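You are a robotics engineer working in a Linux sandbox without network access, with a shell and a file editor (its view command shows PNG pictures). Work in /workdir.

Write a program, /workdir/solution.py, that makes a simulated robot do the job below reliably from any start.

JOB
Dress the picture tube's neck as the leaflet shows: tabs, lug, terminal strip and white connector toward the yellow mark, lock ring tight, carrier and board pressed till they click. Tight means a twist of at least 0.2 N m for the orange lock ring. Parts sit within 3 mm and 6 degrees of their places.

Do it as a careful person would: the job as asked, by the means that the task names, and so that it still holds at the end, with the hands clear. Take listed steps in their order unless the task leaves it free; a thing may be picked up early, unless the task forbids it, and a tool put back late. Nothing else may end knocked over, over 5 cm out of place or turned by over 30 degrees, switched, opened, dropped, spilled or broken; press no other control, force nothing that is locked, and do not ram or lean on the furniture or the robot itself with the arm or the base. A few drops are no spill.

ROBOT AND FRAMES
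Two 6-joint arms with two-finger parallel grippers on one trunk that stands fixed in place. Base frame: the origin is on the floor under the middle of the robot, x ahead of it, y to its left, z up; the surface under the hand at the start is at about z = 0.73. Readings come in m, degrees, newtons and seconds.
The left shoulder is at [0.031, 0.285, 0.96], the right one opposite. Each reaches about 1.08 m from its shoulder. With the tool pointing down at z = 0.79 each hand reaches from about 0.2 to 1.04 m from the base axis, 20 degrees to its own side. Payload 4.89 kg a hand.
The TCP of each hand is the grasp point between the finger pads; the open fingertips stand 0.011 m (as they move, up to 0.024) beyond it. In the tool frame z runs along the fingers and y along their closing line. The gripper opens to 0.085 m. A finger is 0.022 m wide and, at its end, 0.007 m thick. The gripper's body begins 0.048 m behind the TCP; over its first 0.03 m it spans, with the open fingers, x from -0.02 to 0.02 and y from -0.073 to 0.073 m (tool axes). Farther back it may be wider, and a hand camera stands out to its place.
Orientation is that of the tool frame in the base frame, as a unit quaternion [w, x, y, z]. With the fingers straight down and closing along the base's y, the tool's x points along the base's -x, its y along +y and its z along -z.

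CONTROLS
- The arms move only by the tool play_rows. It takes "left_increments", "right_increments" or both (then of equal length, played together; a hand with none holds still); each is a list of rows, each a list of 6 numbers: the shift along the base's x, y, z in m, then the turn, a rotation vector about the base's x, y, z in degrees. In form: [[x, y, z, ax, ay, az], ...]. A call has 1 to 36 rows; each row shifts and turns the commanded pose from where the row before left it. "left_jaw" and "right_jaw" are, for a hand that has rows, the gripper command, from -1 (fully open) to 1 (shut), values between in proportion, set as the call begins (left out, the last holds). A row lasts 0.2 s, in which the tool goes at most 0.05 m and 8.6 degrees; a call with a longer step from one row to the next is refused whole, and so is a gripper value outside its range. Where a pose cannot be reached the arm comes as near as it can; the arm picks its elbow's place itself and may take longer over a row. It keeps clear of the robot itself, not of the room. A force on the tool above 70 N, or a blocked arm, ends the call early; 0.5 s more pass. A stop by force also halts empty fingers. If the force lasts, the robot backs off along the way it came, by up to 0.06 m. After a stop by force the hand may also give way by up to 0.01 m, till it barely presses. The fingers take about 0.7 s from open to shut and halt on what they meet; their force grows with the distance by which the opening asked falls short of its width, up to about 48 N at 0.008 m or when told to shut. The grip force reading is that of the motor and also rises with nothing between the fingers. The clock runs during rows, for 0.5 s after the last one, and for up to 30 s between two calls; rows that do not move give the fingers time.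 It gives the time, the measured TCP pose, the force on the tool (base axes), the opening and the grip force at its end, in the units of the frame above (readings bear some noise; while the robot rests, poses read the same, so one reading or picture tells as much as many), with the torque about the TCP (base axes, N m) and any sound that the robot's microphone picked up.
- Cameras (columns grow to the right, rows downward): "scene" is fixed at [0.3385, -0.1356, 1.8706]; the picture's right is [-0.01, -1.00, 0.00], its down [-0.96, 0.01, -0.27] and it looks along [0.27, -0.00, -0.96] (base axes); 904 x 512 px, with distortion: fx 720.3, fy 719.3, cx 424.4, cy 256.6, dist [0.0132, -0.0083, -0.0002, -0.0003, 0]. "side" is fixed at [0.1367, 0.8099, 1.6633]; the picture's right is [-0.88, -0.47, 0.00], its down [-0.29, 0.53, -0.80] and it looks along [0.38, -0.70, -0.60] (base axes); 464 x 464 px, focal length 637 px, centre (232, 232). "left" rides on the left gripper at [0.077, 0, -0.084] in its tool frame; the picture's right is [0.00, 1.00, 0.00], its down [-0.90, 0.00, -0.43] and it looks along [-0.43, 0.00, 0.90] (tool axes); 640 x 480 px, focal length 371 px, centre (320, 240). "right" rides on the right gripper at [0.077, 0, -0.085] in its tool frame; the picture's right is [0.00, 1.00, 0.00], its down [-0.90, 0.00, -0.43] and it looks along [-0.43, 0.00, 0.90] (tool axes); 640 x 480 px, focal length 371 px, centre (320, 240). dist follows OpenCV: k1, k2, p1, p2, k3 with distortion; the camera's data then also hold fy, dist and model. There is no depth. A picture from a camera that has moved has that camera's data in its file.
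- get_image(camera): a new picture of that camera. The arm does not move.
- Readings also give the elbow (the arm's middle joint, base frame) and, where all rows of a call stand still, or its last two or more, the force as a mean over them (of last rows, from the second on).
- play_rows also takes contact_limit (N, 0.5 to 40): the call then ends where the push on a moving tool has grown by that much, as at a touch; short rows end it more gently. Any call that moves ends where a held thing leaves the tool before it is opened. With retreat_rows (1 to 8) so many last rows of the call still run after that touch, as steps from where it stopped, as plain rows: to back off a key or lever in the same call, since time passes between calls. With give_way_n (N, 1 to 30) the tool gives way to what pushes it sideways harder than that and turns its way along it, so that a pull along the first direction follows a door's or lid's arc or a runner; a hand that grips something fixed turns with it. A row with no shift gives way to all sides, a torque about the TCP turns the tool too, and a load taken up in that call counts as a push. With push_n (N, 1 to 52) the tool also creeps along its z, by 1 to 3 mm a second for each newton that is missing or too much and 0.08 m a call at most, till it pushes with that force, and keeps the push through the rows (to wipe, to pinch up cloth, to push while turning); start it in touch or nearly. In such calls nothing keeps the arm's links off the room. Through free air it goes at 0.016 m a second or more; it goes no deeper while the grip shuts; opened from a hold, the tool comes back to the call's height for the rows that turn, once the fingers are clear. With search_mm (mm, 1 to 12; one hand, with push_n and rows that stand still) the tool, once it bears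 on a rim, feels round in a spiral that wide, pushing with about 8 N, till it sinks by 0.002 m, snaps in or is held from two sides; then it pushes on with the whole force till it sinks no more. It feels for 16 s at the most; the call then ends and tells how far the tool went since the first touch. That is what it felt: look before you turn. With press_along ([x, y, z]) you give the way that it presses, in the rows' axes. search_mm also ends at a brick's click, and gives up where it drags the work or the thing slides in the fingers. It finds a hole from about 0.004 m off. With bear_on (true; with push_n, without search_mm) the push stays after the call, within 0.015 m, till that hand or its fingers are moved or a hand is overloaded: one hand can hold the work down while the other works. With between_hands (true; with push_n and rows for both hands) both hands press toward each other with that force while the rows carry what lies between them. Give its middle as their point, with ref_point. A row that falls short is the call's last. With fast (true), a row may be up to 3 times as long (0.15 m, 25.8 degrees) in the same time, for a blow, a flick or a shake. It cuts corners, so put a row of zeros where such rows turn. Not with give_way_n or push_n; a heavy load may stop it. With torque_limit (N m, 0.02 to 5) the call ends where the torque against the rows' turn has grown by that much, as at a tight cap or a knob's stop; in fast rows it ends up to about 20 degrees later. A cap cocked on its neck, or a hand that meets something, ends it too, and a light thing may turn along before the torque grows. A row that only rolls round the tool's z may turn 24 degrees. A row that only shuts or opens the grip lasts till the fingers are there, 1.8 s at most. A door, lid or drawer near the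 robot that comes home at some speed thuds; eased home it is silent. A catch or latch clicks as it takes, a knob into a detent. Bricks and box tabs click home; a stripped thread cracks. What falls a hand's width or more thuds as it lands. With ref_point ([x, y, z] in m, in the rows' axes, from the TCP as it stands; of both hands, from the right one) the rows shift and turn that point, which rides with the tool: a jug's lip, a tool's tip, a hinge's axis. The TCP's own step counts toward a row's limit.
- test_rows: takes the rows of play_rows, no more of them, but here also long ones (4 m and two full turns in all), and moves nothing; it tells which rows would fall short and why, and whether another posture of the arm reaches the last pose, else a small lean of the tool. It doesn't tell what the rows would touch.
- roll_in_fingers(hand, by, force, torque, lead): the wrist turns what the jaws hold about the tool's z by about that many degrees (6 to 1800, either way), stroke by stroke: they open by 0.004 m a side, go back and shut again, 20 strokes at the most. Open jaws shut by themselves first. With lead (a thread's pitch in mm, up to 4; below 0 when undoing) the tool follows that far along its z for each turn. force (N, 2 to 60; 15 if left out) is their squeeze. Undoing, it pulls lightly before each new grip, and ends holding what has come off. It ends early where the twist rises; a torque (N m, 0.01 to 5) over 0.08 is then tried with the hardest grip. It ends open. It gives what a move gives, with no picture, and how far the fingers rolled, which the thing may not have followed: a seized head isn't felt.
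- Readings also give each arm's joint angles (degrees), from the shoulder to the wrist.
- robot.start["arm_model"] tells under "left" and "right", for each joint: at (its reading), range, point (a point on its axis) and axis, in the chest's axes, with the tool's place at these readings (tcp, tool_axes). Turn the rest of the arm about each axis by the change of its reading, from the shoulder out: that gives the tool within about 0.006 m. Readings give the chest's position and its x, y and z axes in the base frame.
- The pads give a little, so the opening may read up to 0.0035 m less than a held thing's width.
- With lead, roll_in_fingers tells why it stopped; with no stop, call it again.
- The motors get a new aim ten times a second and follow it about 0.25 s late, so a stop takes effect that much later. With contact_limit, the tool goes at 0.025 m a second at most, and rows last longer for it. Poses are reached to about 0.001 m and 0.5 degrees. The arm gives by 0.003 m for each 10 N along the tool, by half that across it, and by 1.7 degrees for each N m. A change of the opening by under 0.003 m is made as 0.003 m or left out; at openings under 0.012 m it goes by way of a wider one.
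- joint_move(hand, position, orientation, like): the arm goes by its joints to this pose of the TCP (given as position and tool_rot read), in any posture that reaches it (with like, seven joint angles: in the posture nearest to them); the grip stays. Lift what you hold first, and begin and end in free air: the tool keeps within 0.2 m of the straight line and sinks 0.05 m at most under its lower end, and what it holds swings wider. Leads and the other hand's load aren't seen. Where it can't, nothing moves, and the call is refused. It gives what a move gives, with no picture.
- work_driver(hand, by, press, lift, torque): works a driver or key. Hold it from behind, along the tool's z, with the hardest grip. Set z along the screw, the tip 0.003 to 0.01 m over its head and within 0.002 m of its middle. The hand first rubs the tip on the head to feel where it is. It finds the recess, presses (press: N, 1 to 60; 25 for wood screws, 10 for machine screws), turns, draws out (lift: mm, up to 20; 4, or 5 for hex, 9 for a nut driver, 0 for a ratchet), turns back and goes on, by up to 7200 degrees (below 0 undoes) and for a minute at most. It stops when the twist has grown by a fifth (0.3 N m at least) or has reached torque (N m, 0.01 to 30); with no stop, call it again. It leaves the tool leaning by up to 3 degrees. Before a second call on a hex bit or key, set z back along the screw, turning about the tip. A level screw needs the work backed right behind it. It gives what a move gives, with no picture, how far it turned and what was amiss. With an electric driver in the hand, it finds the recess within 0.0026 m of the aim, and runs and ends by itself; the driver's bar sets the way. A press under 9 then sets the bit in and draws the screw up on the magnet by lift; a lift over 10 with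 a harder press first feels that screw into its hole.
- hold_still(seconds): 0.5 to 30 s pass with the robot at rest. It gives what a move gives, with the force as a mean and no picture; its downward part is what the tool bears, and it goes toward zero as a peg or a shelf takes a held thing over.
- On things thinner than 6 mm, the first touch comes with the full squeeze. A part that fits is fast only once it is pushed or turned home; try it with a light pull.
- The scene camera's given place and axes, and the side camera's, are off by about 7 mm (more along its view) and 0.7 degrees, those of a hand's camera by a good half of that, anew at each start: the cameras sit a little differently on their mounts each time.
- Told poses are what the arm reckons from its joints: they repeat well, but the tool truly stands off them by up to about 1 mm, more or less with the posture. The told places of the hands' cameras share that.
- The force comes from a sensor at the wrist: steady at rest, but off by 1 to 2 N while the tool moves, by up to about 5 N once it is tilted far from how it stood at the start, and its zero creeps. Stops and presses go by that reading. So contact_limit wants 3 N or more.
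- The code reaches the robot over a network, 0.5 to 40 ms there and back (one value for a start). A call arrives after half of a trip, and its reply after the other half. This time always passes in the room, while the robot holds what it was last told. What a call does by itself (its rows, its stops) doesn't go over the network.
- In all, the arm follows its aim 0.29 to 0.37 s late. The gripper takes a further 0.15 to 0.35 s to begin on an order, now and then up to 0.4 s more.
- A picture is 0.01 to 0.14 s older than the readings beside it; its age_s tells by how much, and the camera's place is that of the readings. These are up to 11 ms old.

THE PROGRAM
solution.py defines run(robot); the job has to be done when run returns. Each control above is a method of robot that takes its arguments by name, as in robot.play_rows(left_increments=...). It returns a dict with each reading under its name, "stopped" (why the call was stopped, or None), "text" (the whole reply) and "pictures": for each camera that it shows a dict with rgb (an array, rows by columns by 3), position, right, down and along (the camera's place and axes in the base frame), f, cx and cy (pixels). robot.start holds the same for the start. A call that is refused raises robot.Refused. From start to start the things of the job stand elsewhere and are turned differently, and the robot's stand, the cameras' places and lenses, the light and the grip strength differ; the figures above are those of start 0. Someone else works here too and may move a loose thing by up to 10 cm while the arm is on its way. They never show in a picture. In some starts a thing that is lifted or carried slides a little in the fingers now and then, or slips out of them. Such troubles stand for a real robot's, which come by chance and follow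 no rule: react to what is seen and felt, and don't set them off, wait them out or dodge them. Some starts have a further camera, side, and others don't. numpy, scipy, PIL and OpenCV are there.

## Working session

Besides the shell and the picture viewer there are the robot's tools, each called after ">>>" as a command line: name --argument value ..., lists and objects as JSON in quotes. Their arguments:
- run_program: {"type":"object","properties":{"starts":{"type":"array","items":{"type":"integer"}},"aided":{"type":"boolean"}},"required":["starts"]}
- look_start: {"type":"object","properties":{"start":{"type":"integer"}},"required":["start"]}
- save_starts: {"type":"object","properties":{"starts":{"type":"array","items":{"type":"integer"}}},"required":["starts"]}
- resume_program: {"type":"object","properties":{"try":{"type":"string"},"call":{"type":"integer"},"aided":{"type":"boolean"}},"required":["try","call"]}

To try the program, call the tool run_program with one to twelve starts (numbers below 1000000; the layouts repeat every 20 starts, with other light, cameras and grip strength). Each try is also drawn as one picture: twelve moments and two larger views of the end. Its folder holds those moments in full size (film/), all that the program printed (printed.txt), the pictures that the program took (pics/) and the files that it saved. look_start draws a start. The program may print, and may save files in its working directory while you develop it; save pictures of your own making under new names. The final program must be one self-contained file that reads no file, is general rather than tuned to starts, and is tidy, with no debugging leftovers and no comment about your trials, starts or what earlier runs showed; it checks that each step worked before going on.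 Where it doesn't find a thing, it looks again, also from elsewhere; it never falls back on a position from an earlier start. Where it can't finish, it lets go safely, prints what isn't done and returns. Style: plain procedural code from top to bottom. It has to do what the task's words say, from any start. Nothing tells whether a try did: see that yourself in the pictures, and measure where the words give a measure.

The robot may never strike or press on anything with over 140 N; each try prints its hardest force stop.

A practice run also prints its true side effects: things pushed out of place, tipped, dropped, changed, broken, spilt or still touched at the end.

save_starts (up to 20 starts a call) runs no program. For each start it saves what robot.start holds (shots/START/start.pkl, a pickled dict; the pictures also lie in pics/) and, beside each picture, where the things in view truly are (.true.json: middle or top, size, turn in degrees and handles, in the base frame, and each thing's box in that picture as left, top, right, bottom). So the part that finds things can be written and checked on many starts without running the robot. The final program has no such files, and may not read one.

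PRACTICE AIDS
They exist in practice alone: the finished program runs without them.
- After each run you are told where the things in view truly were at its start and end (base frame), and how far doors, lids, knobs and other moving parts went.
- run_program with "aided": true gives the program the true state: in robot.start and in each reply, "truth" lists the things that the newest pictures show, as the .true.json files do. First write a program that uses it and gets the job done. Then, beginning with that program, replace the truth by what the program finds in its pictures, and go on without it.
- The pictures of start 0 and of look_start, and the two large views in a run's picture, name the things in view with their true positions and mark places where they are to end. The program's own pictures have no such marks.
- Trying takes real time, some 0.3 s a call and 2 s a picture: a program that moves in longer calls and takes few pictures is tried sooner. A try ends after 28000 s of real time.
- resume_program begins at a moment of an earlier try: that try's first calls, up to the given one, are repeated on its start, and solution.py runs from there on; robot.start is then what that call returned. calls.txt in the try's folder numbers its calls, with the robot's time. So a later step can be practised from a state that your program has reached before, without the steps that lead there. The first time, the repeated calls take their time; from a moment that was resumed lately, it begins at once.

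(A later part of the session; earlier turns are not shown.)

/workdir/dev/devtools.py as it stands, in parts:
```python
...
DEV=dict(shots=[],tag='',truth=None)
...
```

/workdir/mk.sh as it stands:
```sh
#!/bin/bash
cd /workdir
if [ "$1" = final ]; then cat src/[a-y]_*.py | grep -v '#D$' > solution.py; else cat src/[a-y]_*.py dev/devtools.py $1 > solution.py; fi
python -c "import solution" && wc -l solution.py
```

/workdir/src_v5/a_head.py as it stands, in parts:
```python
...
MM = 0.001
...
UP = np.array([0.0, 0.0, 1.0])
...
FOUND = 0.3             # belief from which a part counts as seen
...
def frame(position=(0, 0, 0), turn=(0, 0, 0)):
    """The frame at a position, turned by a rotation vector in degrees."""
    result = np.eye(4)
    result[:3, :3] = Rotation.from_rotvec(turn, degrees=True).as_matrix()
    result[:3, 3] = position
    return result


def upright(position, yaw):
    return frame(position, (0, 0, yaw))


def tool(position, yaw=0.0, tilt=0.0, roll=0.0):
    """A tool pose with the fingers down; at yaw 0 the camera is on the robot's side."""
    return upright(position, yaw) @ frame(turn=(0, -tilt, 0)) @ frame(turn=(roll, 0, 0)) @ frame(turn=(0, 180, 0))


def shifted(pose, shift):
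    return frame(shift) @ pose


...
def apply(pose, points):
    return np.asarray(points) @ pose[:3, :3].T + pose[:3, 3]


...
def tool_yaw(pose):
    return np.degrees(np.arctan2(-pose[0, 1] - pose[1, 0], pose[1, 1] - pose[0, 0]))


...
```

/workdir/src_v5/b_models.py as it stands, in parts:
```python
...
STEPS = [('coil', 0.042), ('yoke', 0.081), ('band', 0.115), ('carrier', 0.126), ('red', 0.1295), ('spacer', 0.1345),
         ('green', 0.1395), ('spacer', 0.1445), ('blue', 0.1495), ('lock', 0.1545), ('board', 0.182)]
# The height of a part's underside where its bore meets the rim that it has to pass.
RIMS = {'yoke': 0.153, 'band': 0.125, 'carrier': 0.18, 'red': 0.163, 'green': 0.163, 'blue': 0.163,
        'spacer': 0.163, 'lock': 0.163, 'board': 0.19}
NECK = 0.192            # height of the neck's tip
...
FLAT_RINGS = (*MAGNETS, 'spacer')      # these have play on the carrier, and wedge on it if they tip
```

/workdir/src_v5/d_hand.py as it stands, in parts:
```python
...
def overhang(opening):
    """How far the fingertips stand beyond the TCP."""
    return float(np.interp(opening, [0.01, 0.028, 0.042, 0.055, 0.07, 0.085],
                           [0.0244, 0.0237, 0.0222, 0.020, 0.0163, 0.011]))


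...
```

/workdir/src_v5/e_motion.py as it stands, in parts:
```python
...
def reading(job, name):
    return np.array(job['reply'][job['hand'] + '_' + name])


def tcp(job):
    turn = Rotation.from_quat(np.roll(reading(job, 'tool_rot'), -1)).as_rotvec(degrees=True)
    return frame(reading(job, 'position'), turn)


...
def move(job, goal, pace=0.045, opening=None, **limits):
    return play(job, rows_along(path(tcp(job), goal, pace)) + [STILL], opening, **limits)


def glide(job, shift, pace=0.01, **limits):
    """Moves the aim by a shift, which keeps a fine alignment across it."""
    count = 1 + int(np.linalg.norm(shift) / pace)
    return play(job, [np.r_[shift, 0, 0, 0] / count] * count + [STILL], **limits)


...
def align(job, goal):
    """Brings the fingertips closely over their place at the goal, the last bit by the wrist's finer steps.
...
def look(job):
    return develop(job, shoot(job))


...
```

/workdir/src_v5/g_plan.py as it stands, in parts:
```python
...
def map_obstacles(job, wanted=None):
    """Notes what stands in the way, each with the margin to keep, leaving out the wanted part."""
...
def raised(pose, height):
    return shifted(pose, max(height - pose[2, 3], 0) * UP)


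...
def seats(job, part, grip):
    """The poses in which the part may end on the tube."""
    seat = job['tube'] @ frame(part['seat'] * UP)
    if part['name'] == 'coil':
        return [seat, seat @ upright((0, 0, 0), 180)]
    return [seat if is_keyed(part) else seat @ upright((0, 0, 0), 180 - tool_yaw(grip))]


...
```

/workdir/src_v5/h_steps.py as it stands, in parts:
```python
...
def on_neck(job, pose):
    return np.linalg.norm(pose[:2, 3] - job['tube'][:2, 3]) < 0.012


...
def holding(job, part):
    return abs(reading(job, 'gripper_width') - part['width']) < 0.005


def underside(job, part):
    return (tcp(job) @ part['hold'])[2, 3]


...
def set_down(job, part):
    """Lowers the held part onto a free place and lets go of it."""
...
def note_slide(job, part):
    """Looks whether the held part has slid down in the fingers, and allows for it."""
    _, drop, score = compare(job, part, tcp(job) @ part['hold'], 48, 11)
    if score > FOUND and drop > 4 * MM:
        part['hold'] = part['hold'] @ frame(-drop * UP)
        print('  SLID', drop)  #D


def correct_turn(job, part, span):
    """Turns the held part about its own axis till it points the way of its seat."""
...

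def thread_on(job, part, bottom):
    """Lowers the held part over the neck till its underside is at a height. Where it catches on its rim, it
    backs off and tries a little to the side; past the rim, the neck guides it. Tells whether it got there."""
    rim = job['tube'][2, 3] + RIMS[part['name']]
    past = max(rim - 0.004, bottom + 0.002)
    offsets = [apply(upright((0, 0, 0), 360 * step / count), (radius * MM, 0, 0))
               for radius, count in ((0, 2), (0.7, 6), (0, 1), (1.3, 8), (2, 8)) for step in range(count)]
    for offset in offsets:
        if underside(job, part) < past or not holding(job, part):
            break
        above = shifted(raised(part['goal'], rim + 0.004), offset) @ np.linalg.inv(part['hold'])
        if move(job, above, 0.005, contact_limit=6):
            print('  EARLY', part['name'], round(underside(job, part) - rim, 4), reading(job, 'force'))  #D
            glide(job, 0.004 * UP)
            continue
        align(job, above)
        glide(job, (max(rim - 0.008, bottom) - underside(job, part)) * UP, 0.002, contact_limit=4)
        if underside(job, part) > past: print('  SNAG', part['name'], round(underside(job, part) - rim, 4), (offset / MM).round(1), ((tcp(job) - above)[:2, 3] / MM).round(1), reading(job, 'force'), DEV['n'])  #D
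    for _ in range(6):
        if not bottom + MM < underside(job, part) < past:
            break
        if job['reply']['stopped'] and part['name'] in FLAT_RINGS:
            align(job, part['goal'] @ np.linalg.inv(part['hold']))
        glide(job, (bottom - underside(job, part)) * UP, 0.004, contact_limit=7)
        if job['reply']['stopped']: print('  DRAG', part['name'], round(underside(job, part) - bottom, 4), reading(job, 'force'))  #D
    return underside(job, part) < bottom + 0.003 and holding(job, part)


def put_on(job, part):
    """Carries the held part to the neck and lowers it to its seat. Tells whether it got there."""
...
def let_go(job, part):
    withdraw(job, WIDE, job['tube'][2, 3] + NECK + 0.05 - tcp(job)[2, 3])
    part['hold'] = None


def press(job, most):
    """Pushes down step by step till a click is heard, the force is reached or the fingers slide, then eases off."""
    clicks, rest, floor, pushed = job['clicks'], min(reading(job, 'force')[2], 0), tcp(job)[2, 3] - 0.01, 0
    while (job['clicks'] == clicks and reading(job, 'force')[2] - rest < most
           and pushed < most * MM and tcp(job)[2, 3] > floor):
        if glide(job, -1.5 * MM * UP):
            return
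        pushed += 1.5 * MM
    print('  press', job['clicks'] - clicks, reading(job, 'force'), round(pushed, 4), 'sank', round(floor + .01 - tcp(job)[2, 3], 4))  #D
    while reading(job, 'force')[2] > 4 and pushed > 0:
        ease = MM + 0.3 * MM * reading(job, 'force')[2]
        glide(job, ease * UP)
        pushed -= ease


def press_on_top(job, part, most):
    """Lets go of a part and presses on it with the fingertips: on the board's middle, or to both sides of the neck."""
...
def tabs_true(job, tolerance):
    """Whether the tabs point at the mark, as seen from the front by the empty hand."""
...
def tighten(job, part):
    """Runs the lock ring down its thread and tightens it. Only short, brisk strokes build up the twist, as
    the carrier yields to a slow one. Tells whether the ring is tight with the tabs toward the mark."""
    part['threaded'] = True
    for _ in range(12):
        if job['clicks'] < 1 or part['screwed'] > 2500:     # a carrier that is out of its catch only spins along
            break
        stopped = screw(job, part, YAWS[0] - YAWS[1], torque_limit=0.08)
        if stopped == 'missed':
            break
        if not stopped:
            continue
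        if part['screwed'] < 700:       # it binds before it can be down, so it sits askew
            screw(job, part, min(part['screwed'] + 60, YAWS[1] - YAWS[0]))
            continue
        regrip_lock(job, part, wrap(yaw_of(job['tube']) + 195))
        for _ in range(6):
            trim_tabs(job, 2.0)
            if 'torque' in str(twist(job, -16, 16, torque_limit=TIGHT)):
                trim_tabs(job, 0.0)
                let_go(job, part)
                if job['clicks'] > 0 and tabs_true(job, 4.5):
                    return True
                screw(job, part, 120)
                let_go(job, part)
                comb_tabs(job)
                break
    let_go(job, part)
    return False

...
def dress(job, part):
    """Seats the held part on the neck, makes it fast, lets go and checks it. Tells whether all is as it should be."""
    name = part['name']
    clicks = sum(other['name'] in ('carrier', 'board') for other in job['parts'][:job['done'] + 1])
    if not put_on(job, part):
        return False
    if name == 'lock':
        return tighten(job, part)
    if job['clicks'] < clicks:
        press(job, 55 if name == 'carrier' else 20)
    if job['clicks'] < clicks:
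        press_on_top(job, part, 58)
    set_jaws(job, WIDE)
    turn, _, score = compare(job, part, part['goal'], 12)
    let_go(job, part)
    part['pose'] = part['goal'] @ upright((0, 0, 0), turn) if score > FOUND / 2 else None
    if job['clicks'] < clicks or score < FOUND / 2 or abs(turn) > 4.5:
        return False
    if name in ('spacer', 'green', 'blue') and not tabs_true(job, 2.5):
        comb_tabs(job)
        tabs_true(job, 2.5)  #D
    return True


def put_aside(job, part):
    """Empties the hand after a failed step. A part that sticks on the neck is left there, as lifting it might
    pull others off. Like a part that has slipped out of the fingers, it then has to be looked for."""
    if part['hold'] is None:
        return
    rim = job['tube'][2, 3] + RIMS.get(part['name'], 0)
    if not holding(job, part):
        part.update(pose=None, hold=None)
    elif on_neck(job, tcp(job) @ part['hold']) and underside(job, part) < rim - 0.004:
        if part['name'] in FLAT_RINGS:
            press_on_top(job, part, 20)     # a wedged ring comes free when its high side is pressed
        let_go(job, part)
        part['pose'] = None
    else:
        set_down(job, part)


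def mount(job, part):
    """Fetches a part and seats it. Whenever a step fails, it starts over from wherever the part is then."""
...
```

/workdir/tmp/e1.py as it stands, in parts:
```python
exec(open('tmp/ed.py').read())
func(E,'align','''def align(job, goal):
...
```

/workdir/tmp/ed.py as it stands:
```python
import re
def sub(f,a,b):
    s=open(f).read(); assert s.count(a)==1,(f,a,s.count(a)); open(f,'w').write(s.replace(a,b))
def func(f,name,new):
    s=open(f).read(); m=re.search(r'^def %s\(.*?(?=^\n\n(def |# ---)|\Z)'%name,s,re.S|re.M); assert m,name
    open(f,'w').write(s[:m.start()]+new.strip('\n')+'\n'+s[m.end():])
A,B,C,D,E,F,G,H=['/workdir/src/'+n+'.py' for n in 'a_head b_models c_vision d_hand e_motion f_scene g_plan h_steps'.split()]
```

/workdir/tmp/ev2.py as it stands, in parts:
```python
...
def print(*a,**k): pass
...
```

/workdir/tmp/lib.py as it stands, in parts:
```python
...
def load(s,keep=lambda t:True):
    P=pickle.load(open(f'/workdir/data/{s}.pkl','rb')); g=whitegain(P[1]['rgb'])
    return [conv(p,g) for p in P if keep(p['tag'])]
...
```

```bash
cd /workdir/runs/062_start211; ls pics | grep -v json | tr '\n' ' '; echo; grep get_image calls.txt | awk '{printf "%d:%s(%s) ", NR, $1, $2}'; grep -v "play_rows$\|get_image\|test_rows" calls.txt
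```

```text
000_left.png 000_right.png 000_scene.png 000_side.png 001_right.png 002_left.png 008_right.png 010_right.png 012_right.png 015_right.png 017_right.png 019_right.png 023_right.png 025_right.png 028_right.png 030_right.png 033_right.png 035_right.png 044_right.png 050_right.png 085_right.png 088_right.png 098_right.png 101_right.png 117_right.png 119_right.png 125_right.png 128_right.png 145_right.png 146_right.png 153_right.png 156_right.png 165_right.png 170_right.png 190_right.png 191_right.png 193_right.png 199_right.png 203_right.png 211_right.png 214_right.png 233_right.png 249_right.png 257_right.png 262_right.png 274_right.png 275_right.png 285_right.png 288_right.png 300_right.png 303_right.png 312_right.png 317_right.png 329_right.png 341_right.png 347_right.png 354_right.png 359_right.png 378_right.png 379_right.png 384_right.png 387_right.png 393_right.png 400_right.png 405_right.png 424_right.png 437_right.png 443_right.png 450_right.png 455_right.png 465_right.png 466_right.png 468_right.png 555_right.png 560_right.png 579_right.png 580_right.png 583_right.png 626_right.png 631_right.png 633_right.png 635_right.png 637_right.png 639_right.png 641_right.png 644_right.png 646_right.png 650_right.png 652_right.png 654_right.png 656_right.png 658_right.png 660_right.png 
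1:1(0.1) 2:2(0.1) 3:7(6.2) 4:9(7.7) 5:11(9.7) 6:13(11.8) 7:15(13.1) 8:17(14.9) 9:20(20.8) 10:22(22.9) 11:24(25.0) 12:26(29.4) 13:28(33.5) 14:30(37.6) 15:36(79.0) 16:41(84.6) 17:69(137.5) 18:71(142.0) 19:80(157.1) 20:82(161.6) 21:96(184.6) 22:98(189.1) 23:103(191.3) 24:106(193.6) 25:121(215.1) 26:122(215.7) 27:128(227.5) 28:131(231.2) 29:139(239.0) 30:144(243.4) 31:162(268.2) 32:163(268.5) 33:165(269.7) 34:171(279.4) 35:174(283.1) 36:182(291.0) 37:185(293.3) 38:202(316.6) 39:217(337.4) 40:225(344.8) 41:230(349.2) 42:241(365.2) 43:242(365.4) 44:251(378.9) 45:254(382.9) 46:265(401.8) 47:268(405.5) 48:276(413.6) 49:281(418.0) 50:292(433.7) 51:304(451.5) 52:309(457.6) 53:316(462.8) 54:321(467.2) 55:339(491.1) 56:340(491.4) 57:345(499.1) 58:348(502.9) 59:353(509.0) 60:360(514.7) 61:365(519.1) 62:383(543.6) 63:396(562.2) 64:401(568.1) 65:408(573.1) 66:413(577.5) 67:423(592.0) 68:424(592.2) 69:426(593.6) 70:510(690.2) 71:515(694.6) 72:533(718.6) 73:534(718.9) 74:537(723.9) 75:578(781.0) 76:583(787.5) 77:585(788.9) 78:587(791.0) 79:589(792.9) 80:591(794.3) 81:593(796.2) 82:596(807.8) 83:598(812.2) 84:601(820.8) 85:603(822.6) 86:605(824.7) 87:607(830.1) 88:609(831.8) 89:611(833.9) 
```

```bash
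cd /workdir/runs/062_start211; python - <<'E'
import cv2,numpy as np
n=['455','465','466','468','555','560','579','583','626']
ims=[]
for k in n:
    im=cv2.imread('pics/%s_right.png'%k); cv2.putText(im,k,(10,30),0,1,(0,255,255),2); ims.append(cv2.resize(im,(480,360)))
cv2.imwrite('/workdir/tmp/m.png',np.vstack([np.hstack(ims[i:i+3]) for i in (0,3,6)]))
E
sed -n '420,512p' calls.txt | awk '{printf "%s:%s%s ",$1,$2,($4=="play_rows"?"":$4)}'
```

```text
420:588.7 421:590.7 422:592.0 423:592.0get_image 424:592.2get_image 425:593.6 426:593.6get_image 427:596.4 428:597.6 429:598.9 430:600.1 431:601.4 432:603.1 433:604.2 434:605.2 435:606.4 436:607.5 437:608.6 438:609.7 439:610.7 440:612.0 441:613.2 442:614.5 443:615.7 444:616.9 445:618.2 446:619.4 447:620.7 448:621.7 449:623.0 450:624.2 451:625.5 452:626.7 453:627.9 454:629.2 455:630.4 456:631.7 457:633.5 458:634.8 459:636.0 460:637.3 461:639.2 462:640.3 463:641.3 464:642.4 465:643.4 466:644.5 467:645.5 468:646.6 469:647.7 470:648.8 471:649.8 472:650.9 473:651.9 474:652.9 475:653.9 476:654.9 477:656.0 478:657.0 479:658.0 480:659.0 481:660.1 482:661.1 483:662.1 484:663.2 485:664.2 486:665.3 487:666.4 488:667.3 489:668.4 490:669.4 491:670.4 492:671.4 493:672.5 494:673.5 495:674.5 496:675.6 497:676.7 498:676.7test_rows 499:678.3 500:679.9 501:682.6 502:683.5 503:685.6 504:687.0 505:687.1test_rows 506:687.1test_rows 507:687.1test_rows 508:689.2 509:690.2 510:690.2get_image 511:690.3test_rows 512:691.3 
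```

View /workdir/tmp/m.png

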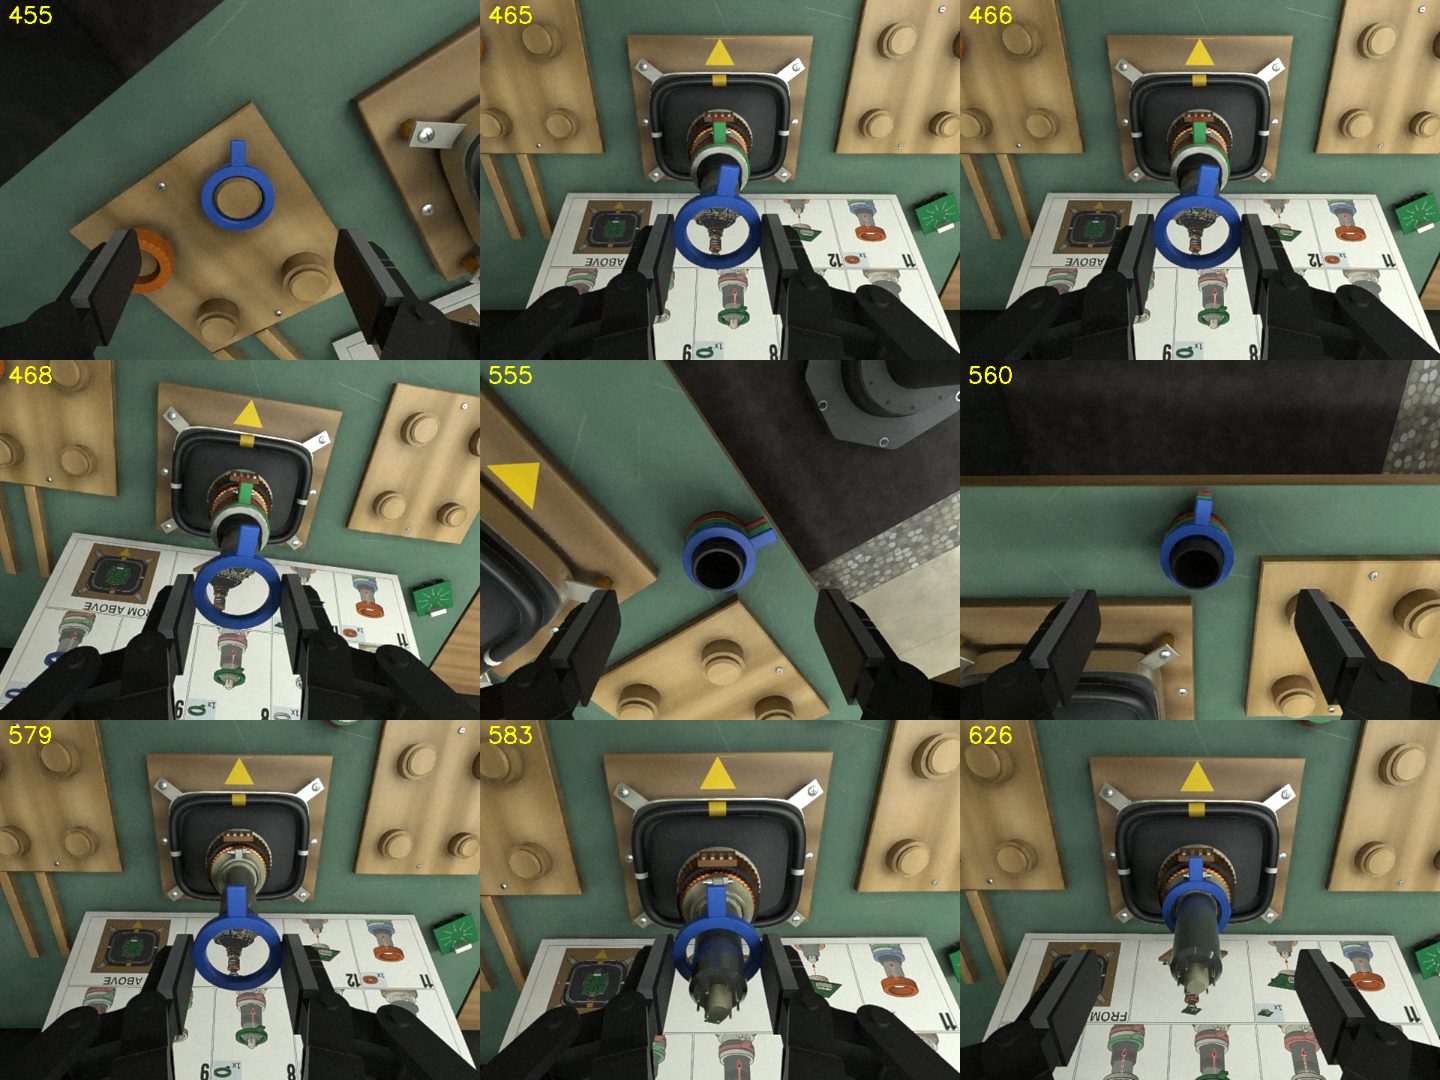

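```bash
cd /workdir; cp solution.py final_v1.py; echo "PAD=3100" > dev/x.py; ./mk.sh dev/x.py
```

```text
1663 solution.py
```

>>> run_program --starts '[211]' --aided true

```text
start 211: the program ran to its end; ended at 870 s after 603 calls; force stops 0; side effects: none; picture: runs/063_start211/film.png
truly, at the start (base frame, m): black degaussing coil middle [0.805, -0.499, 0.741], turned 1.0 degrees; copper deflection yoke middle [0.5, -0.128, 0.752], turned -75.0 degrees; steel clamp band middle [0.546, -0.021, 0.756], turned -130.0 degrees; red magnet ring middle [0.627, -0.372, 0.754], turned -40.0 degrees; white spacer ring middle [0.549, 0.053, 0.754], turned -90.0 degrees; green magnet ring middle [0.625, -0.026, 0.754], turned -65.0 degrees; white spacer ring middle [0.631, -0.443, 0.754], turned -90.0 degrees; blue magnet ring middle [0.544, -0.363, 0.754], turned -125.0 degrees; black ring carrier middle [0.631, 0.053, 0.771], turned 90.0 degrees; orange lock ring middle [0.549, -0.443, 0.757], turned 90.0 degrees; green neck board middle [0.751, 0.09, 0.74], turned 122.0 degrees
truly, at the end (base frame, m): black degaussing coil middle [0.63, -0.194, 0.777], turned 91.0 degrees; copper deflection yoke middle [0.63, -0.195, 0.833], turned -89.0 degrees; steel clamp band middle [0.626, -0.195, 0.849], turned -92.0 degrees; red magnet ring middle [0.623, -0.195, 0.862], turned -88.0 degrees; white spacer ring middle [0.63, -0.195, 0.877], turned -83.0 degrees; green magnet ring middle [0.623, -0.195, 0.872], turned -89.0 degrees; white spacer ring middle [0.63, -0.195, 0.867], turned -74.0 degrees; blue magnet ring middle [0.623, -0.195, 0.882], turned -89.0 degrees; black ring carrier middle [0.63, -0.195, 0.875], turned 88.0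 degrees; orange lock ring middle [0.63, -0.195, 0.889], turned 71.0 degrees; green neck board middle [0.63, -0.195, 0.922], turned -90.0 degrees; folded teal t-shirt middle [0.484, 0.333, 0.759], turned -89.0 degrees; folded teal t-shirt middle [0.491, 0.336, 0.739], turned -91.0 degrees
                                                                                                                                                                                                                                                                                                                                                                                                                                                                                                                                                                                                                                                                                                                                                                                                                                                                                                                                                                                                                                                                                                                                                                                                                                                                                                                                                                                                                                                                                                                                                                                                                                                                                                                                                                                                                                                                                                                                                                                                                                                                                                                                                                                              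                                                                                                                                                                                                                                                                                                                                                                                                    .
```

```bash
cd /workdir; sed -n '/STEP 8/,/STEP 9/p' runs/063_start211/printed.txt | cut -c1-170; cat > dev/x.py <<'E'
def _run(robot):
    job=dict(robot=robot,reply=robot.start); job.update(pickle.load(open('/workdir/runs/063_start211/job8.pkl','rb'))); DEV['job']=job; DEV['n']=0
    part=job['parts'][8]; map_obstacles(job,part)
    print(tcp(job).round(4), reading(job,'gripper_width'))
    grip=tool((0,0,-0.0005),180+round(tool_yaw(tcp(job))/15)*15)@frame((0,0,-overhang(0.041)))
    part.update(hold=np.linalg.inv(grip),width=0.041,goal=seats(job,part,grip)[0])
    look(job); print([t for t in DEV['truth'] if 'blue' in t['name']]); print((tcp(job)@part['hold'])[:3,3])
    note_slide(job,part); correct_turn(job,part,48)
    print(thread_on(job,part,part['goal'][2,3]+0.005))
    look(job); print([t for t in DEV['truth'] if 'blue' in t['name'] or 'carrier' in t['name']]); print((tcp(job)@part['hold'])[:3,3], job['clicks'])
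E
./mk.sh dev/x.py
```

```text
STEP 8 blue call 387 t 533 cpu 47
  inspect blue right E[-0.4 -0.6  0.5] -0.3 tilt 0/0 [0.77, 0.79] [(0.806, 19), (0.806, -36)]
  plan cost 0.12 0.057 [ 0.    -0.     0.022]
  take blue yaw -35 lean 0 off [ 0.2 -0.   0.5] 
  turn blue -0.2 seen [-1.   0.4  1. ] belief 0.72 err E[-0.3 -0.7  0.6] -0.2 tilt 0/0
  turn blue -1.2 seen [-1.  -0.2  1. ] belief 0.69 err E[-0.3 -0.7  0.6] -1.2 tilt 0/0
  ALIGN 8 [ 0.55 -0.57] thread_on 418
  turn blue 1.6 seen [ 0.4 -0.3 -1. ] belief 0.67 err E[0.2 0.3 0.6] 0.3 tilt 0/0
  turn blue 0.1 seen [ 0.5 -0.1 -1. ] belief 0.67 err E[ 0.2 -0.6  0.7] 0.3 tilt 0/0
  down blue 1.3 [-1.8 -0.8  2.6]
  turn blue 0.0 seen [-0.7 -0.2  1. ] belief 0.76 err E[ 0.6 -0.6 -0.9] -0.0 tilt 0/0
  tabs [ 1.  -0.6  0.6] yaw 0 TRUE [1, 0, 0]
STEP 9 lock call 431 t 584 cpu 49
1672 solution.py
```

>>> resume_program --try "062_start211" --call 422 --aided true

```text
start 211: the program ran to its end; ended at 609 s after 16 calls; force stops 0; side effects: crt blue is still touched; picture: runs/064_start211/film.png
truly, at the start (base frame, m): black degaussing coil middle [0.805, -0.499, 0.741], turned 1.0 degrees; copper deflection yoke middle [0.5, -0.128, 0.752], turned -75.0 degrees; steel clamp band middle [0.546, -0.021, 0.756], turned -130.0 degrees; red magnet ring middle [0.627, -0.372, 0.754], turned -40.0 degrees; white spacer ring middle [0.549, 0.053, 0.754], turned -90.0 degrees; green magnet ring middle [0.625, -0.026, 0.754], turned -65.0 degrees; white spacer ring middle [0.631, -0.443, 0.754], turned -90.0 degrees; blue magnet ring middle [0.544, -0.363, 0.754], turned -125.0 degrees; black ring carrier middle [0.631, 0.053, 0.771], turned 90.0 degrees; orange lock ring middle [0.549, -0.443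, 0.757], turned 90.0 degrees; green neck board middle [0.751, 0.09, 0.74], turned 122.0 degrees
truly, at the end (base frame, m): black degaussing coil middle [0.632, -0.195, 0.777], turned 91.0 degrees; copper deflection yoke middle [0.63, -0.195, 0.833], turned -89.0 degrees; steel clamp band middle [0.627, -0.195, 0.849], turned -89.0 degrees; red magnet ring middle [0.623, -0.196, 0.862], turned -89.0 degrees; white spacer ring middle [0.63, -0.195, 0.877], turned -92.0 degrees; green magnet ring middle [0.624, -0.195, 0.872], turned -89.0 degrees; white spacer ring middle [0.631, -0.195, 0.867], turned -97.0 degrees; blue magnet ring middle [0.624, -0.195, 0.885], turned -90.0 degrees; black ring carrier middle [0.63, -0.195, 0.875], turned 89.0 degrees; orange lock ring middle [0.549, -0.443, 0.757], turned 90.0 degrees; green neck board middle [0.751, 0.09, 0.74], turned 122.0 degrees; picture tube leaflet middle [0.82, -0.179, 0.863], turned -90.0 degrees; folded teal t-shirt middle [0.484, 0.333, 0.759], turned -89.0 degrees; folded teal t-shirt middle [0.491, 0.336, 0.739], turned -91.0 degrees
[[-1.      0.002   0.008   0.6304]
 [ 0.002   1.     -0.006  -0.1963]
 [-0.008  -0.006  -1.      0.9635]
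 [ 0.      0.      0.      1.    ]] 0.0413
[{'name': 'blue magnet ring', 'centre': [0.624, -0.195, 0.942], 'size': [0.042, 0.055, 0.005], 'yaw': -99.0, 'tilt': 0, 'foot_top_z': [0.94, 0.945]}]
[ 0.63057432 -0.19643101  0.94169395]
  turn blue -8.6 seen [-0.9 -0.2 -1. ] belief 0.72 err E[ 0.1 -0.4  2.2] 0.3 tilt 1/0
  turn blue -8.6 seen [-0.9 -0.2 -1. ] belief 0.72 err E[ 0.1 -0.4  2.2] 0.3 tilt 1/0
  turn blue 0.3 seen [-0.7 -0.  -1. ] belief 0.72 err E[ 0.1 -0.4  2.2] 0.1 tilt 1/0
  ALIGN 8 [ 0.51 -0.03] thread_on 14
True
[{'name': 'blue magnet ring', 'centre': [0.624, -0.195, 0.885], 'size': [0.042, 0.055, 0.005], 'yaw': -90.0, 'tilt': 0, 'foot_top_z': [0.882, 0.887]}, {'name': 'black ring carrier', 'centre': [0.63, -0.195, 0.875], 'size': [0.041, 0.041, 0.038], 'yaw': 89.0, 'tilt': 0, 'foot_top_z': [0.856, 0.894]}]
[ 0.63012591 -0.19528048  0.88379373] 1
real 16 cpu 1
.
```

```bash
cd /workdir; sed -n '405,424p' runs/062_start211/calls.txt | tr '\n' ';'; cat > dev/x.py <<'E'
def _run(robot):
    job=dict(robot=robot,reply=robot.start); job.update(pickle.load(open('/workdir/runs/063_start211/job8.pkl','rb'))); DEV['job']=job; DEV['n']=0
    print(robot.start['text'][-900:])
    print(tcp(job).round(4), job['tube'][:3,3], job['parts'][8]['pose'][:3,3])
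    p=look(job); print([t for t in DEV['truth'] if 'blue' in t['name'] or 'carrier' in t['name']])
E
./mk.sh dev/x.py
```

```text
405 569.5 s test_rows;406 571.5 s play_rows;407 573.1 s play_rows;408 573.1 s get_image;409 573.2 s test_rows;410 574.2 s play_rows;411 576.5 s play_rows;412 577.5 s play_rows;413 577.5 s get_image;414 577.8 s test_rows;415 578.8 s play_rows;416 580.5 s play_rows;417 582.5 s play_rows;418 584.7 s play_rows;419 586.2 s play_rows;420 588.7 s play_rows;421 590.7 s play_rows;422 592.0 s play_rows;423 592.0 s get_image;424 592.2 s get_image;1667 solution.py
```

>>> resume_program --try "062_start211" --call 432 --aided true

```text
start 211: the program ran to its end; ended at 603 s after 1 calls; force stops 0; side effects: crt blue is still touched; picture: runs/065_start211/film.png
truly, at the start (base frame, m): black degaussing coil middle [0.805, -0.499, 0.741], turned 1.0 degrees; copper deflection yoke middle [0.5, -0.128, 0.752], turned -75.0 degrees; steel clamp band middle [0.546, -0.021, 0.756], turned -130.0 degrees; red magnet ring middle [0.627, -0.372, 0.754], turned -40.0 degrees; white spacer ring middle [0.549, 0.053, 0.754], turned -90.0 degrees; green magnet ring middle [0.625, -0.026, 0.754], turned -65.0 degrees; white spacer ring middle [0.631, -0.443, 0.754], turned -90.0 degrees; blue magnet ring middle [0.544, -0.363, 0.754], turned -125.0 degrees; black ring carrier middle [0.631, 0.053, 0.771], turned 90.0 degrees; orange lock ring middle [0.549, -0.443, 0.757], turned 90.0 degrees; green neck board middle [0.751, 0.09, 0.74], turned 122.0 degrees
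truly, at the end (base frame, m): black degaussing coil middle [0.632, -0.195, 0.777], turned 91.0 degrees; copper deflection yoke middle [0.63, -0.195, 0.833], turned -89.0 degrees; steel clamp band middle [0.627, -0.195, 0.849], turned -89.0 degrees; red magnet ring middle [0.623, -0.196, 0.862], turned -89.0 degrees; white spacer ring middle [0.63, -0.195, 0.877], turned -92.0 degrees; green magnet ring middle [0.624, -0.195, 0.872], turned -89.0 degrees; white spacer ring middle [0.631, -0.195, 0.867], turned -97.0 degrees; blue magnet ring middle [0.624, -0.195, 0.89], turned -91.0 degrees; black ring carrier middle [0.63, -0.195, 0.875], turned 89.0 degrees; orange lock ring middle [0.549, -0.443, 0.757], turned 90.0 degrees; green neck board middle [0.751, 0.09, 0.74], turned 122.0 degrees; picture tube leaflet middle [0.82, -0.179, 0.863], turned -90.0 degrees; folded teal t-shirt middle [0.484, 0.333, 0.759], turned -89.0 degrees; folded teal t-shirt middle [0.491, 0.336, 0.739], turned -91.0 degrees
21, 1.1198]
left_tool_rot: [0.0, 0.0, 1.0, 0.0]
left_force: [-0.6, -0.2, -0.3]
left_ft_torque: [0.01, -0.08, 0.01]
left_gripper_width: 0.0852
left_grip_force: 0.1
left_joint angles: [-22.6, -30.4, 0.0, 115.2, 84.9, 90.0, -22.6]
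left_elbow: [-0.1361, 0.331, 1.327]
right_position: [0.6308, -0.1955, 0.9115]
right_tool_rot: [0.004, -0.072, 0.997, -0.002]
right_force: [-1.7, -1.1, 1.1]
right_ft_torque: [0.19, -0.25, 0.01]
right_gripper_width: 0.0413
right_grip_force: 38.4
right_joint angles: [9.0, 22.2, 0.0, 98.6, 121.2, 90.3, 0.8]
right_elbow: [0.2169, -0.3879, 1.354]
right joints allow a turn about the tool's z of: [170.0, -170.0]
chest position: [-0.0001, 0.0, 0.9599]
chest axes: [[1.0, 0.0, 0.0], [0.0, 1.0, 0.0], [0.0, 0.0, 1.0]]
stopped in row 6 (right hand): the force on the tool changed by as much as was asked; the commanded pose now lies on the row's line, as far along as the tool got
[[-0.9896 -0.1437  0.0083  0.6308]
 [-0.1437  0.9896 -0.0034 -0.1955]
 [-0.0077 -0.0046 -1.      0.9115]
 [ 0.      0.      0.      1.    ]] [ 0.63022519 -0.19563449  0.7290521 ] [ 0.54907338 -0.36763037  0.75154667]
[{'name': 'blue magnet ring', 'centre': [0.624, -0.195, 0.89], 'size': [0.042, 0.055, 0.005], 'yaw': -91.0, 'tilt': 0, 'foot_top_z': [0.888, 0.893]}, {'name': 'black ring carrier', 'centre': [0.63, -0.195, 0.875], 'size': [0.041, 0.041, 0.038], 'yaw': 89.0, 'tilt': 0, 'foot_top_z': [0.856, 0.894]}]
real 1 cpu 1
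.
```

```bash
cd /workdir; grep -h "SNAG\|EARLY" runs/*/printed.txt | awk '{print $1,$2,$3}' | sort | awk '{k=$1" "$2; a[k]=a[k]" "int($3*10000)/10} END{for(k in a) print k, a[k]}' | cut -c1-600; cat > dev/x.py <<'E'
def _run(robot):
    job=dict(robot=robot,reply=robot.start); job.update(pickle.load(open('/workdir/runs/063_start211/job8.pkl','rb'))); DEV['job']=job; DEV['n']=0
    part=job['parts'][8]; map_obstacles(job,part)
    grip=tool((0,0,-0.0005),180)@frame((0,0,-overhang(0.041)))
    part.update(hold=np.linalg.inv(grip)@upright((0,0,0),-8.6),width=0.041,goal=seats(job,part,grip)[0])
    def st(tag):
        look(job); print(tag,[(t['centre'],t['tilt']) for t in DEV['truth'] if 'blue' in t['name'] or 'carrier' in t['name']],tcp(job)[:3,3], reading(job,'force'), job['clicks'], str(job['reply']['stopped'])[:30])
    rim = job['tube'][2, 3] + RIMS['blue']
    st('start')
    for i in range(3):
        above = raised(part['goal'], rim + 0.004) @ np.linalg.inv(part['hold'])
        s=move(job, above, 0.005, contact_limit=6); st('up')
        if s:
            glide(job,0.004*UP); st('glide'); continue
        align(job, above); st('align')
        glide(job, (rim - 0.008 - underside(job, part)) * UP, 0.002, contact_limit=4); st('down')
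E
./mk.sh dev/x.py
```

```text
SNAG red  2.3 2.8 32.2 32.8
SNAG carrier  -0.1 -0.2 -0.4 -0.4 -0.8 0 0 0.2 0.2 0.5 0.5 0.5 0.8 1 27.2 34.1 35 36.9 38.7 41 43.9 46.1 49.5 51.4 52.8 53.4 53.4 53.4 53.5 53.5 53.6 53.7 53.8 53.8 53.9 54.3 54.3
SNAG blue  -0.4
SNAG yoke  -1.1 -1.3 -3.7 0.4 0.4 2.3 7.1 34.1 37.7 38.7 40 43.2 43.3 43.4 44.2 44.8 47.4 47.5 47.8 47.9 48.4 49.9 71.2
SNAG band  -1.4 -1.6
EARLY board  4.7 5.4 5.9 5.9
SNAG spacer  18.2 18.4 27.3
SNAG board  -0.5 -0.5 -0.5 -0.5 -0.5 -0.5 -0.5 -0.5 -0.7 2.3 3.3 3.9 4.5 4.5 4.7 5.3 5.3 5.6 5.7 6.1 6.3
1678 solution.py
```

>>> resume_program --try "062_start211" --call 432 --aided true

```text
start 211: the program ran to its end; ended at 621 s after 23 calls; force stops 0; side effects: crt blue is still touched; picture: runs/066_start211/film.png
truly, at the start (base frame, m): black degaussing coil middle [0.805, -0.499, 0.741], turned 1.0 degrees; copper deflection yoke middle [0.5, -0.128, 0.752], turned -75.0 degrees; steel clamp band middle [0.546, -0.021, 0.756], turned -130.0 degrees; red magnet ring middle [0.627, -0.372, 0.754], turned -40.0 degrees; white spacer ring middle [0.549, 0.053, 0.754], turned -90.0 degrees; green magnet ring middle [0.625, -0.026, 0.754], turned -65.0 degrees; white spacer ring middle [0.631, -0.443, 0.754], turned -90.0 degrees; blue magnet ring middle [0.544, -0.363, 0.754], turned -125.0 degrees; black ring carrier middle [0.631, 0.053, 0.771], turned 90.0 degrees; orange lock ring middle [0.549, -0.443, 0.757], turned 90.0 degrees; green neck board middle [0.751, 0.09, 0.74], turned 122.0 degrees
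truly, at the end (base frame, m): black degaussing coil middle [0.632, -0.195, 0.777], turned 91.0 degrees; copper deflection yoke middle [0.63, -0.195, 0.833], turned -89.0 degrees; steel clamp band middle [0.627, -0.195, 0.849], turned -89.0 degrees; red magnet ring middle [0.623, -0.195, 0.862], turned -93.0 degrees; white spacer ring middle [0.63, -0.195, 0.877], turned -95.0 degrees; green magnet ring middle [0.624, -0.195, 0.872], turned -92.0 degrees; white spacer ring middle [0.63, -0.195, 0.867], turned -100.0 degrees; blue magnet ring middle [0.623, -0.195, 0.886], turned -95.0 degrees; black ring carrier middle [0.63, -0.195, 0.875], turned 86.0 degrees; orange lock ring middle [0.549, -0.443, 0.757], turned 90.0 degrees; green neck board middle [0.751, 0.09, 0.74], turned 122.0 degrees; picture tube leaflet middle [0.82, -0.179, 0.863], turned -90.0 degrees; folded teal t-shirt middle [0.484, 0.333, 0.759], turned -89.0 degrees; folded teal t-shirt middle [0.491, 0.336, 0.739], turned -91.0 degrees
start [([0.624, -0.195, 0.89], 0), ([0.63, -0.195, 0.875], 0)] [ 0.6308 -0.1955  0.9115] [-1.7 -1.1  1.1] 1 stopped in row 6 (right hand):
up [([0.624, -0.195, 0.892], 8), ([0.63, -0.195, 0.875], 0)] [ 0.6303 -0.1954  0.9135] [-2.6 -1.3  5.4] 1 stopped in row 3 (right hand):
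glide [([0.624, -0.195, 0.892], 8), ([0.63, -0.195, 0.875], 0)] [ 0.6303 -0.1954  0.9136] [-1.  -0.6 -3.7] 1 None
up [([0.623, -0.195, 0.894], 21), ([0.63, -0.195, 0.875], 0)] [ 0.6292 -0.1955  0.917 ] [-4.5 -1.  -6.8] 1 None
align [([0.623, -0.195, 0.894], 19), ([0.63, -0.195, 0.875], 0)] [ 0.6302 -0.1954  0.917 ] [-18.2  -1.8  -5.7] 1 None
down [([0.624, -0.195, 0.893], 14), ([0.63, -0.195, 0.875], 0)] [ 0.6307 -0.1955  0.916 ] [-1.   0.2 -1.3] 1 stopped in row 3 (right hand):
up [([0.623, -0.195, 0.893], 17), ([0.63, -0.195, 0.875], 0)] [ 0.6305 -0.1956  0.9168] [ 1.7  0.2 -6.7] 1 None
align [([0.623, -0.195, 0.896], 17), ([0.63, -0.195, 0.875], 0)] [ 0.6301 -0.1956  0.9192] [-1.  -0.4 -0.5] 1 None
down [([0.623, -0.195, 0.886], 17), ([0.63, -0.195, 0.875], 0)] [ 0.6306 -0.1954  0.91  ] [-0.3 -0.6  1.3] 1 stopped in row 7 (right hand):
real 39 cpu 1
.
```

```bash
cd /workdir; python - <<'E'
exec(open('tmp/ed.py').read())
sub(B,"""'red': 0.163, 'green': 0.163, 'blue': 0.163,
        'spacer': 0.163, 'lock'""","""'red': 0.166, 'green': 0.166, 'blue': 0.166,
        'spacer': 0.166, 'lock'""")
func(H,'thread_on','''def thread_on(job, part, bottom):
    """Lowers the held part over the neck till its underside is at a height. Where it catches on its rim, it
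    backs off and tries a little to the side; past the rim, the neck guides it. Tells whether it got there."""
    rim, clicks = job['tube'][2, 3] + RIMS[part['name']], job['clicks']
    past = max(rim - 0.004, bottom + 0.002)
    offsets = [apply(upright((0, 0, 0), 360 * step / count), (radius * MM, 0, 0))
               for radius, count in ((0, 2), (0.7, 6), (0, 1), (1.3, 8), (2, 8)) for step in range(count)]
    for offset in offsets:
        if underside(job, part) < past:
            break
        if not holding(job, part) or job['clicks'] < clicks:
            return False
        above = shifted(raised(part['goal'], rim + 0.004), offset) @ np.linalg.inv(part['hold'])
        if move(job, above, 0.005, contact_limit=6) and tcp(job)[2, 3] > above[2, 3]:
            print('  EARLY', part['name'], round(underside(job, part) - rim, 4), reading(job, 'force'))  #D
            glide(job, 0.004 * UP)
            continue
        align(job, above)
        glide(job, (max(rim - 0.008, bottom) - underside(job, part)) * UP, 0.002, contact_limit=4)
        if underside(job, part) > past: print('  SNAG', part['name'], round(underside(job, part) - rim, 4), (offset / MM).round(1), ((tcp(job) - above)[:2, 3] / MM).round(1), reading(job, 'force'), DEV['n'])  #D
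    for _ in range(6):
        if not bottom + MM < underside(job, part) < past:
            break
        if job['reply']['stopped'] and part['name'] in FLAT_RINGS:
            align(job, part['goal'] @ np.linalg.inv(part['hold']))
        glide(job, (bottom - underside(job, part)) * UP, 0.004, contact_limit=7)
        if job['reply']['stopped']: print('  DRAG', part['name'], round(underside(job, part) - bottom, 4), reading(job, 'force'))  #D
    return underside(job, part) < bottom + 0.003 and holding(job, part)
''')
sub(H,'''def press(job, most):''','''def latched(job):
    """Whether the catches that are due up to this step have clicked, and none has popped out again."""
    return job['clicks'] >= sum(name in ('carrier', 'board') for name, _ in STEPS[:job['done'] + 1])


def press(job, most):''')
sub(H,"if job['clicks'] < 1 or part['screwed'] > 2500:     # a carrier","if not latched(job) or part['screwed'] > 2500:      # a carrier")
sub(H,"if job['clicks'] > 0 and tabs_true(job, 4.5):","if latched(job) and tabs_true(job, 4.5):")
sub(H,"""    clicks = sum(other['name'] in ('carrier', 'board') for other in job['parts'][:job['done'] + 1])
""","")
sub(H,"""    if job['clicks'] < clicks:
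        press(job, 55 if name == 'carrier' else 20)
    if job['clicks'] < clicks:
""","""    if not latched(job):
        press(job, 55 if name == 'carrier' else 20)
    if not latched(job):
""")
sub(H,"    if job['clicks'] < clicks or score < FOUND / 2 or abs(turn) > 4.5:","    if not latched(job) or score < FOUND / 2 or abs(turn) > 4.5:")
func(H,'put_aside','''def put_aside(job, part):
    """Empties the hand after a failed step. A part that sticks on the neck is left there, as lifting it might
    pull others off. Like a part that has slipped out of the fingers, it then has to be looked for."""
    if part['hold'] is None:
        return
    depth = job['tube'][2, 3] + RIMS.get(part['name'], 0) - underside(job, part)
    over_tube = on_neck(job, tcp(job) @ part['hold'])
    if not holding(job, part):
        part.update(pose=None, hold=None)
    elif over_tube and part['name'] in FLAT_RINGS and (depth > -0.01 or not latched(job)):
        press_on_top(job, part, 20 if latched(job) else 58)     # a wedged ring comes free when its high side is pressed
        part['pose'] = None
    elif over_tube and depth > 0.004:
        let_go(job, part)
        part['pose'] = None
    else:
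        set_down(job, part)
''')
E
cat > dev/x.py <<'E'
def _run(robot):
    job=dict(robot=robot,reply=robot.start); job.update(pickle.load(open('/workdir/runs/063_start211/job8.pkl','rb'))); DEV['job']=job; DEV['n']=0
    part=job['parts'][8]; map_obstacles(job,part)
    grip=tool((0,0,-0.0005),180)@frame((0,0,-overhang(0.041)))
    part.update(hold=np.linalg.inv(grip)@upright((0,0,0),-8.6),width=0.041,goal=seats(job,part,grip)[0])
    def st(tag):
        look(job); print(tag,[(t['centre'],t['tilt']) for t in DEV['truth'] if 'blue' in t['name'] or 'carrier' in t['name']],tcp(job)[:3,3], reading(job,'force'), job['clicks'], str(job['reply']['stopped'])[:30])
    st('start')
    if [t for t in DEV['truth'] if 'carrier' in t['name']][0]['centre'][2]>.8755: job['clicks']=0; ok=False
    else: ok=dress(job,part)
    st('dress %s'%ok)
    if not ok:
        put_aside(job,part); st('aside'); print(mount(job,part)); st('end')
E
./mk.sh dev/x.py
```

```text
1683 solution.py
```

>>> resume_program --try "062_start211" --call 432 --aided true

```text
start 211: the program ran to its end; ended at 625 s after 24 calls; force stops 0; side effects: none; picture: runs/067_start211/film.png
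truly, at the start (base frame, m): black degaussing coil middle [0.805, -0.499, 0.741], turned 1.0 degrees; copper deflection yoke middle [0.5, -0.128, 0.752], turned -75.0 degrees; steel clamp band middle [0.546, -0.021, 0.756], turned -130.0 degrees; red magnet ring middle [0.627, -0.372, 0.754], turned -40.0 degrees; white spacer ring middle [0.549, 0.053, 0.754], turned -90.0 degrees; green magnet ring middle [0.625, -0.026, 0.754], turned -65.0 degrees; white spacer ring middle [0.631, -0.443, 0.754], turned -90.0 degrees; blue magnet ring middle [0.544, -0.363, 0.754], turned -125.0 degrees; black ring carrier middle [0.631, 0.053, 0.771], turned 90.0 degrees; orange lock ring middle [0.549, -0.443, 0.757], turned 90.0 degrees; green neck board middle [0.751, 0.09, 0.74], turned 122.0 degrees
truly, at the end (base frame, m): black degaussing coil middle [0.632, -0.195, 0.777], turned 91.0 degrees; copper deflection yoke middle [0.63, -0.195, 0.833], turned -89.0 degrees; steel clamp band middle [0.627, -0.195, 0.849], turned -89.0 degrees; red magnet ring middle [0.623, -0.196, 0.862], turned -90.0 degrees; white spacer ring middle [0.63, -0.194, 0.877], turned -90.0 degrees; green magnet ring middle [0.624, -0.194, 0.872], turned -90.0 degrees; white spacer ring middle [0.63, -0.195, 0.867], turned -97.0 degrees; blue magnet ring middle [0.623, -0.195, 0.882], turned -90.0 degrees; black ring carrier middle [0.63, -0.195, 0.875], turned 89.0 degrees; orange lock ring middle [0.549, -0.443, 0.757], turned 90.0 degrees; green neck board middle [0.751, 0.09, 0.74], turned 122.0 degrees; picture tube leaflet middle [0.82, -0.179, 0.863], turned -90.0 degrees; folded teal t-shirt middle [0.484, 0.333, 0.759], turned -89.0 degrees; folded teal t-shirt middle [0.491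, 0.336, 0.739], turned -91.0 degrees
start [([0.624, -0.195, 0.89], 0), ([0.63, -0.195, 0.875], 0)] [ 0.6308 -0.1955  0.9115] [-1.7 -1.1  1.1] 1 stopped in row 6 (right hand):
  turn blue -3.4 seen [0.4 0.  1. ] belief 0.51 err E[-0.  -0.5 -0. ] -1.8 tilt 0/14
  turn blue -4.2 seen [ 0.9 -0.6  1. ] belief 0.49 err E[ 0.4 -0.3 -0.8] -3.4 tilt 0/14
  turn blue 2.1 seen [-0.1 -0.3 -1. ] belief 0.61 err E[ 1.  -0.5 -0.3] -0.7 tilt 0/2
  down blue 0.8 [-1.8  0.5  2.3]
  turn blue 0.3 seen [-1.1  0.5  1. ] belief 0.75 err E[ 0.6 -0.6 -0.9] 0.3 tilt 0/0
  tabs [ 1.1 -1.2 -0.1] yaw 0 TRUE [0, 0, 0]
dress True [([0.623, -0.195, 0.882], 0), ([0.63, -0.195, 0.875], 0)] [ 0.5922 -0.1952  0.9661] [-0.7 -0.4  0. ] 1 None
real 39 cpu 1
.
```

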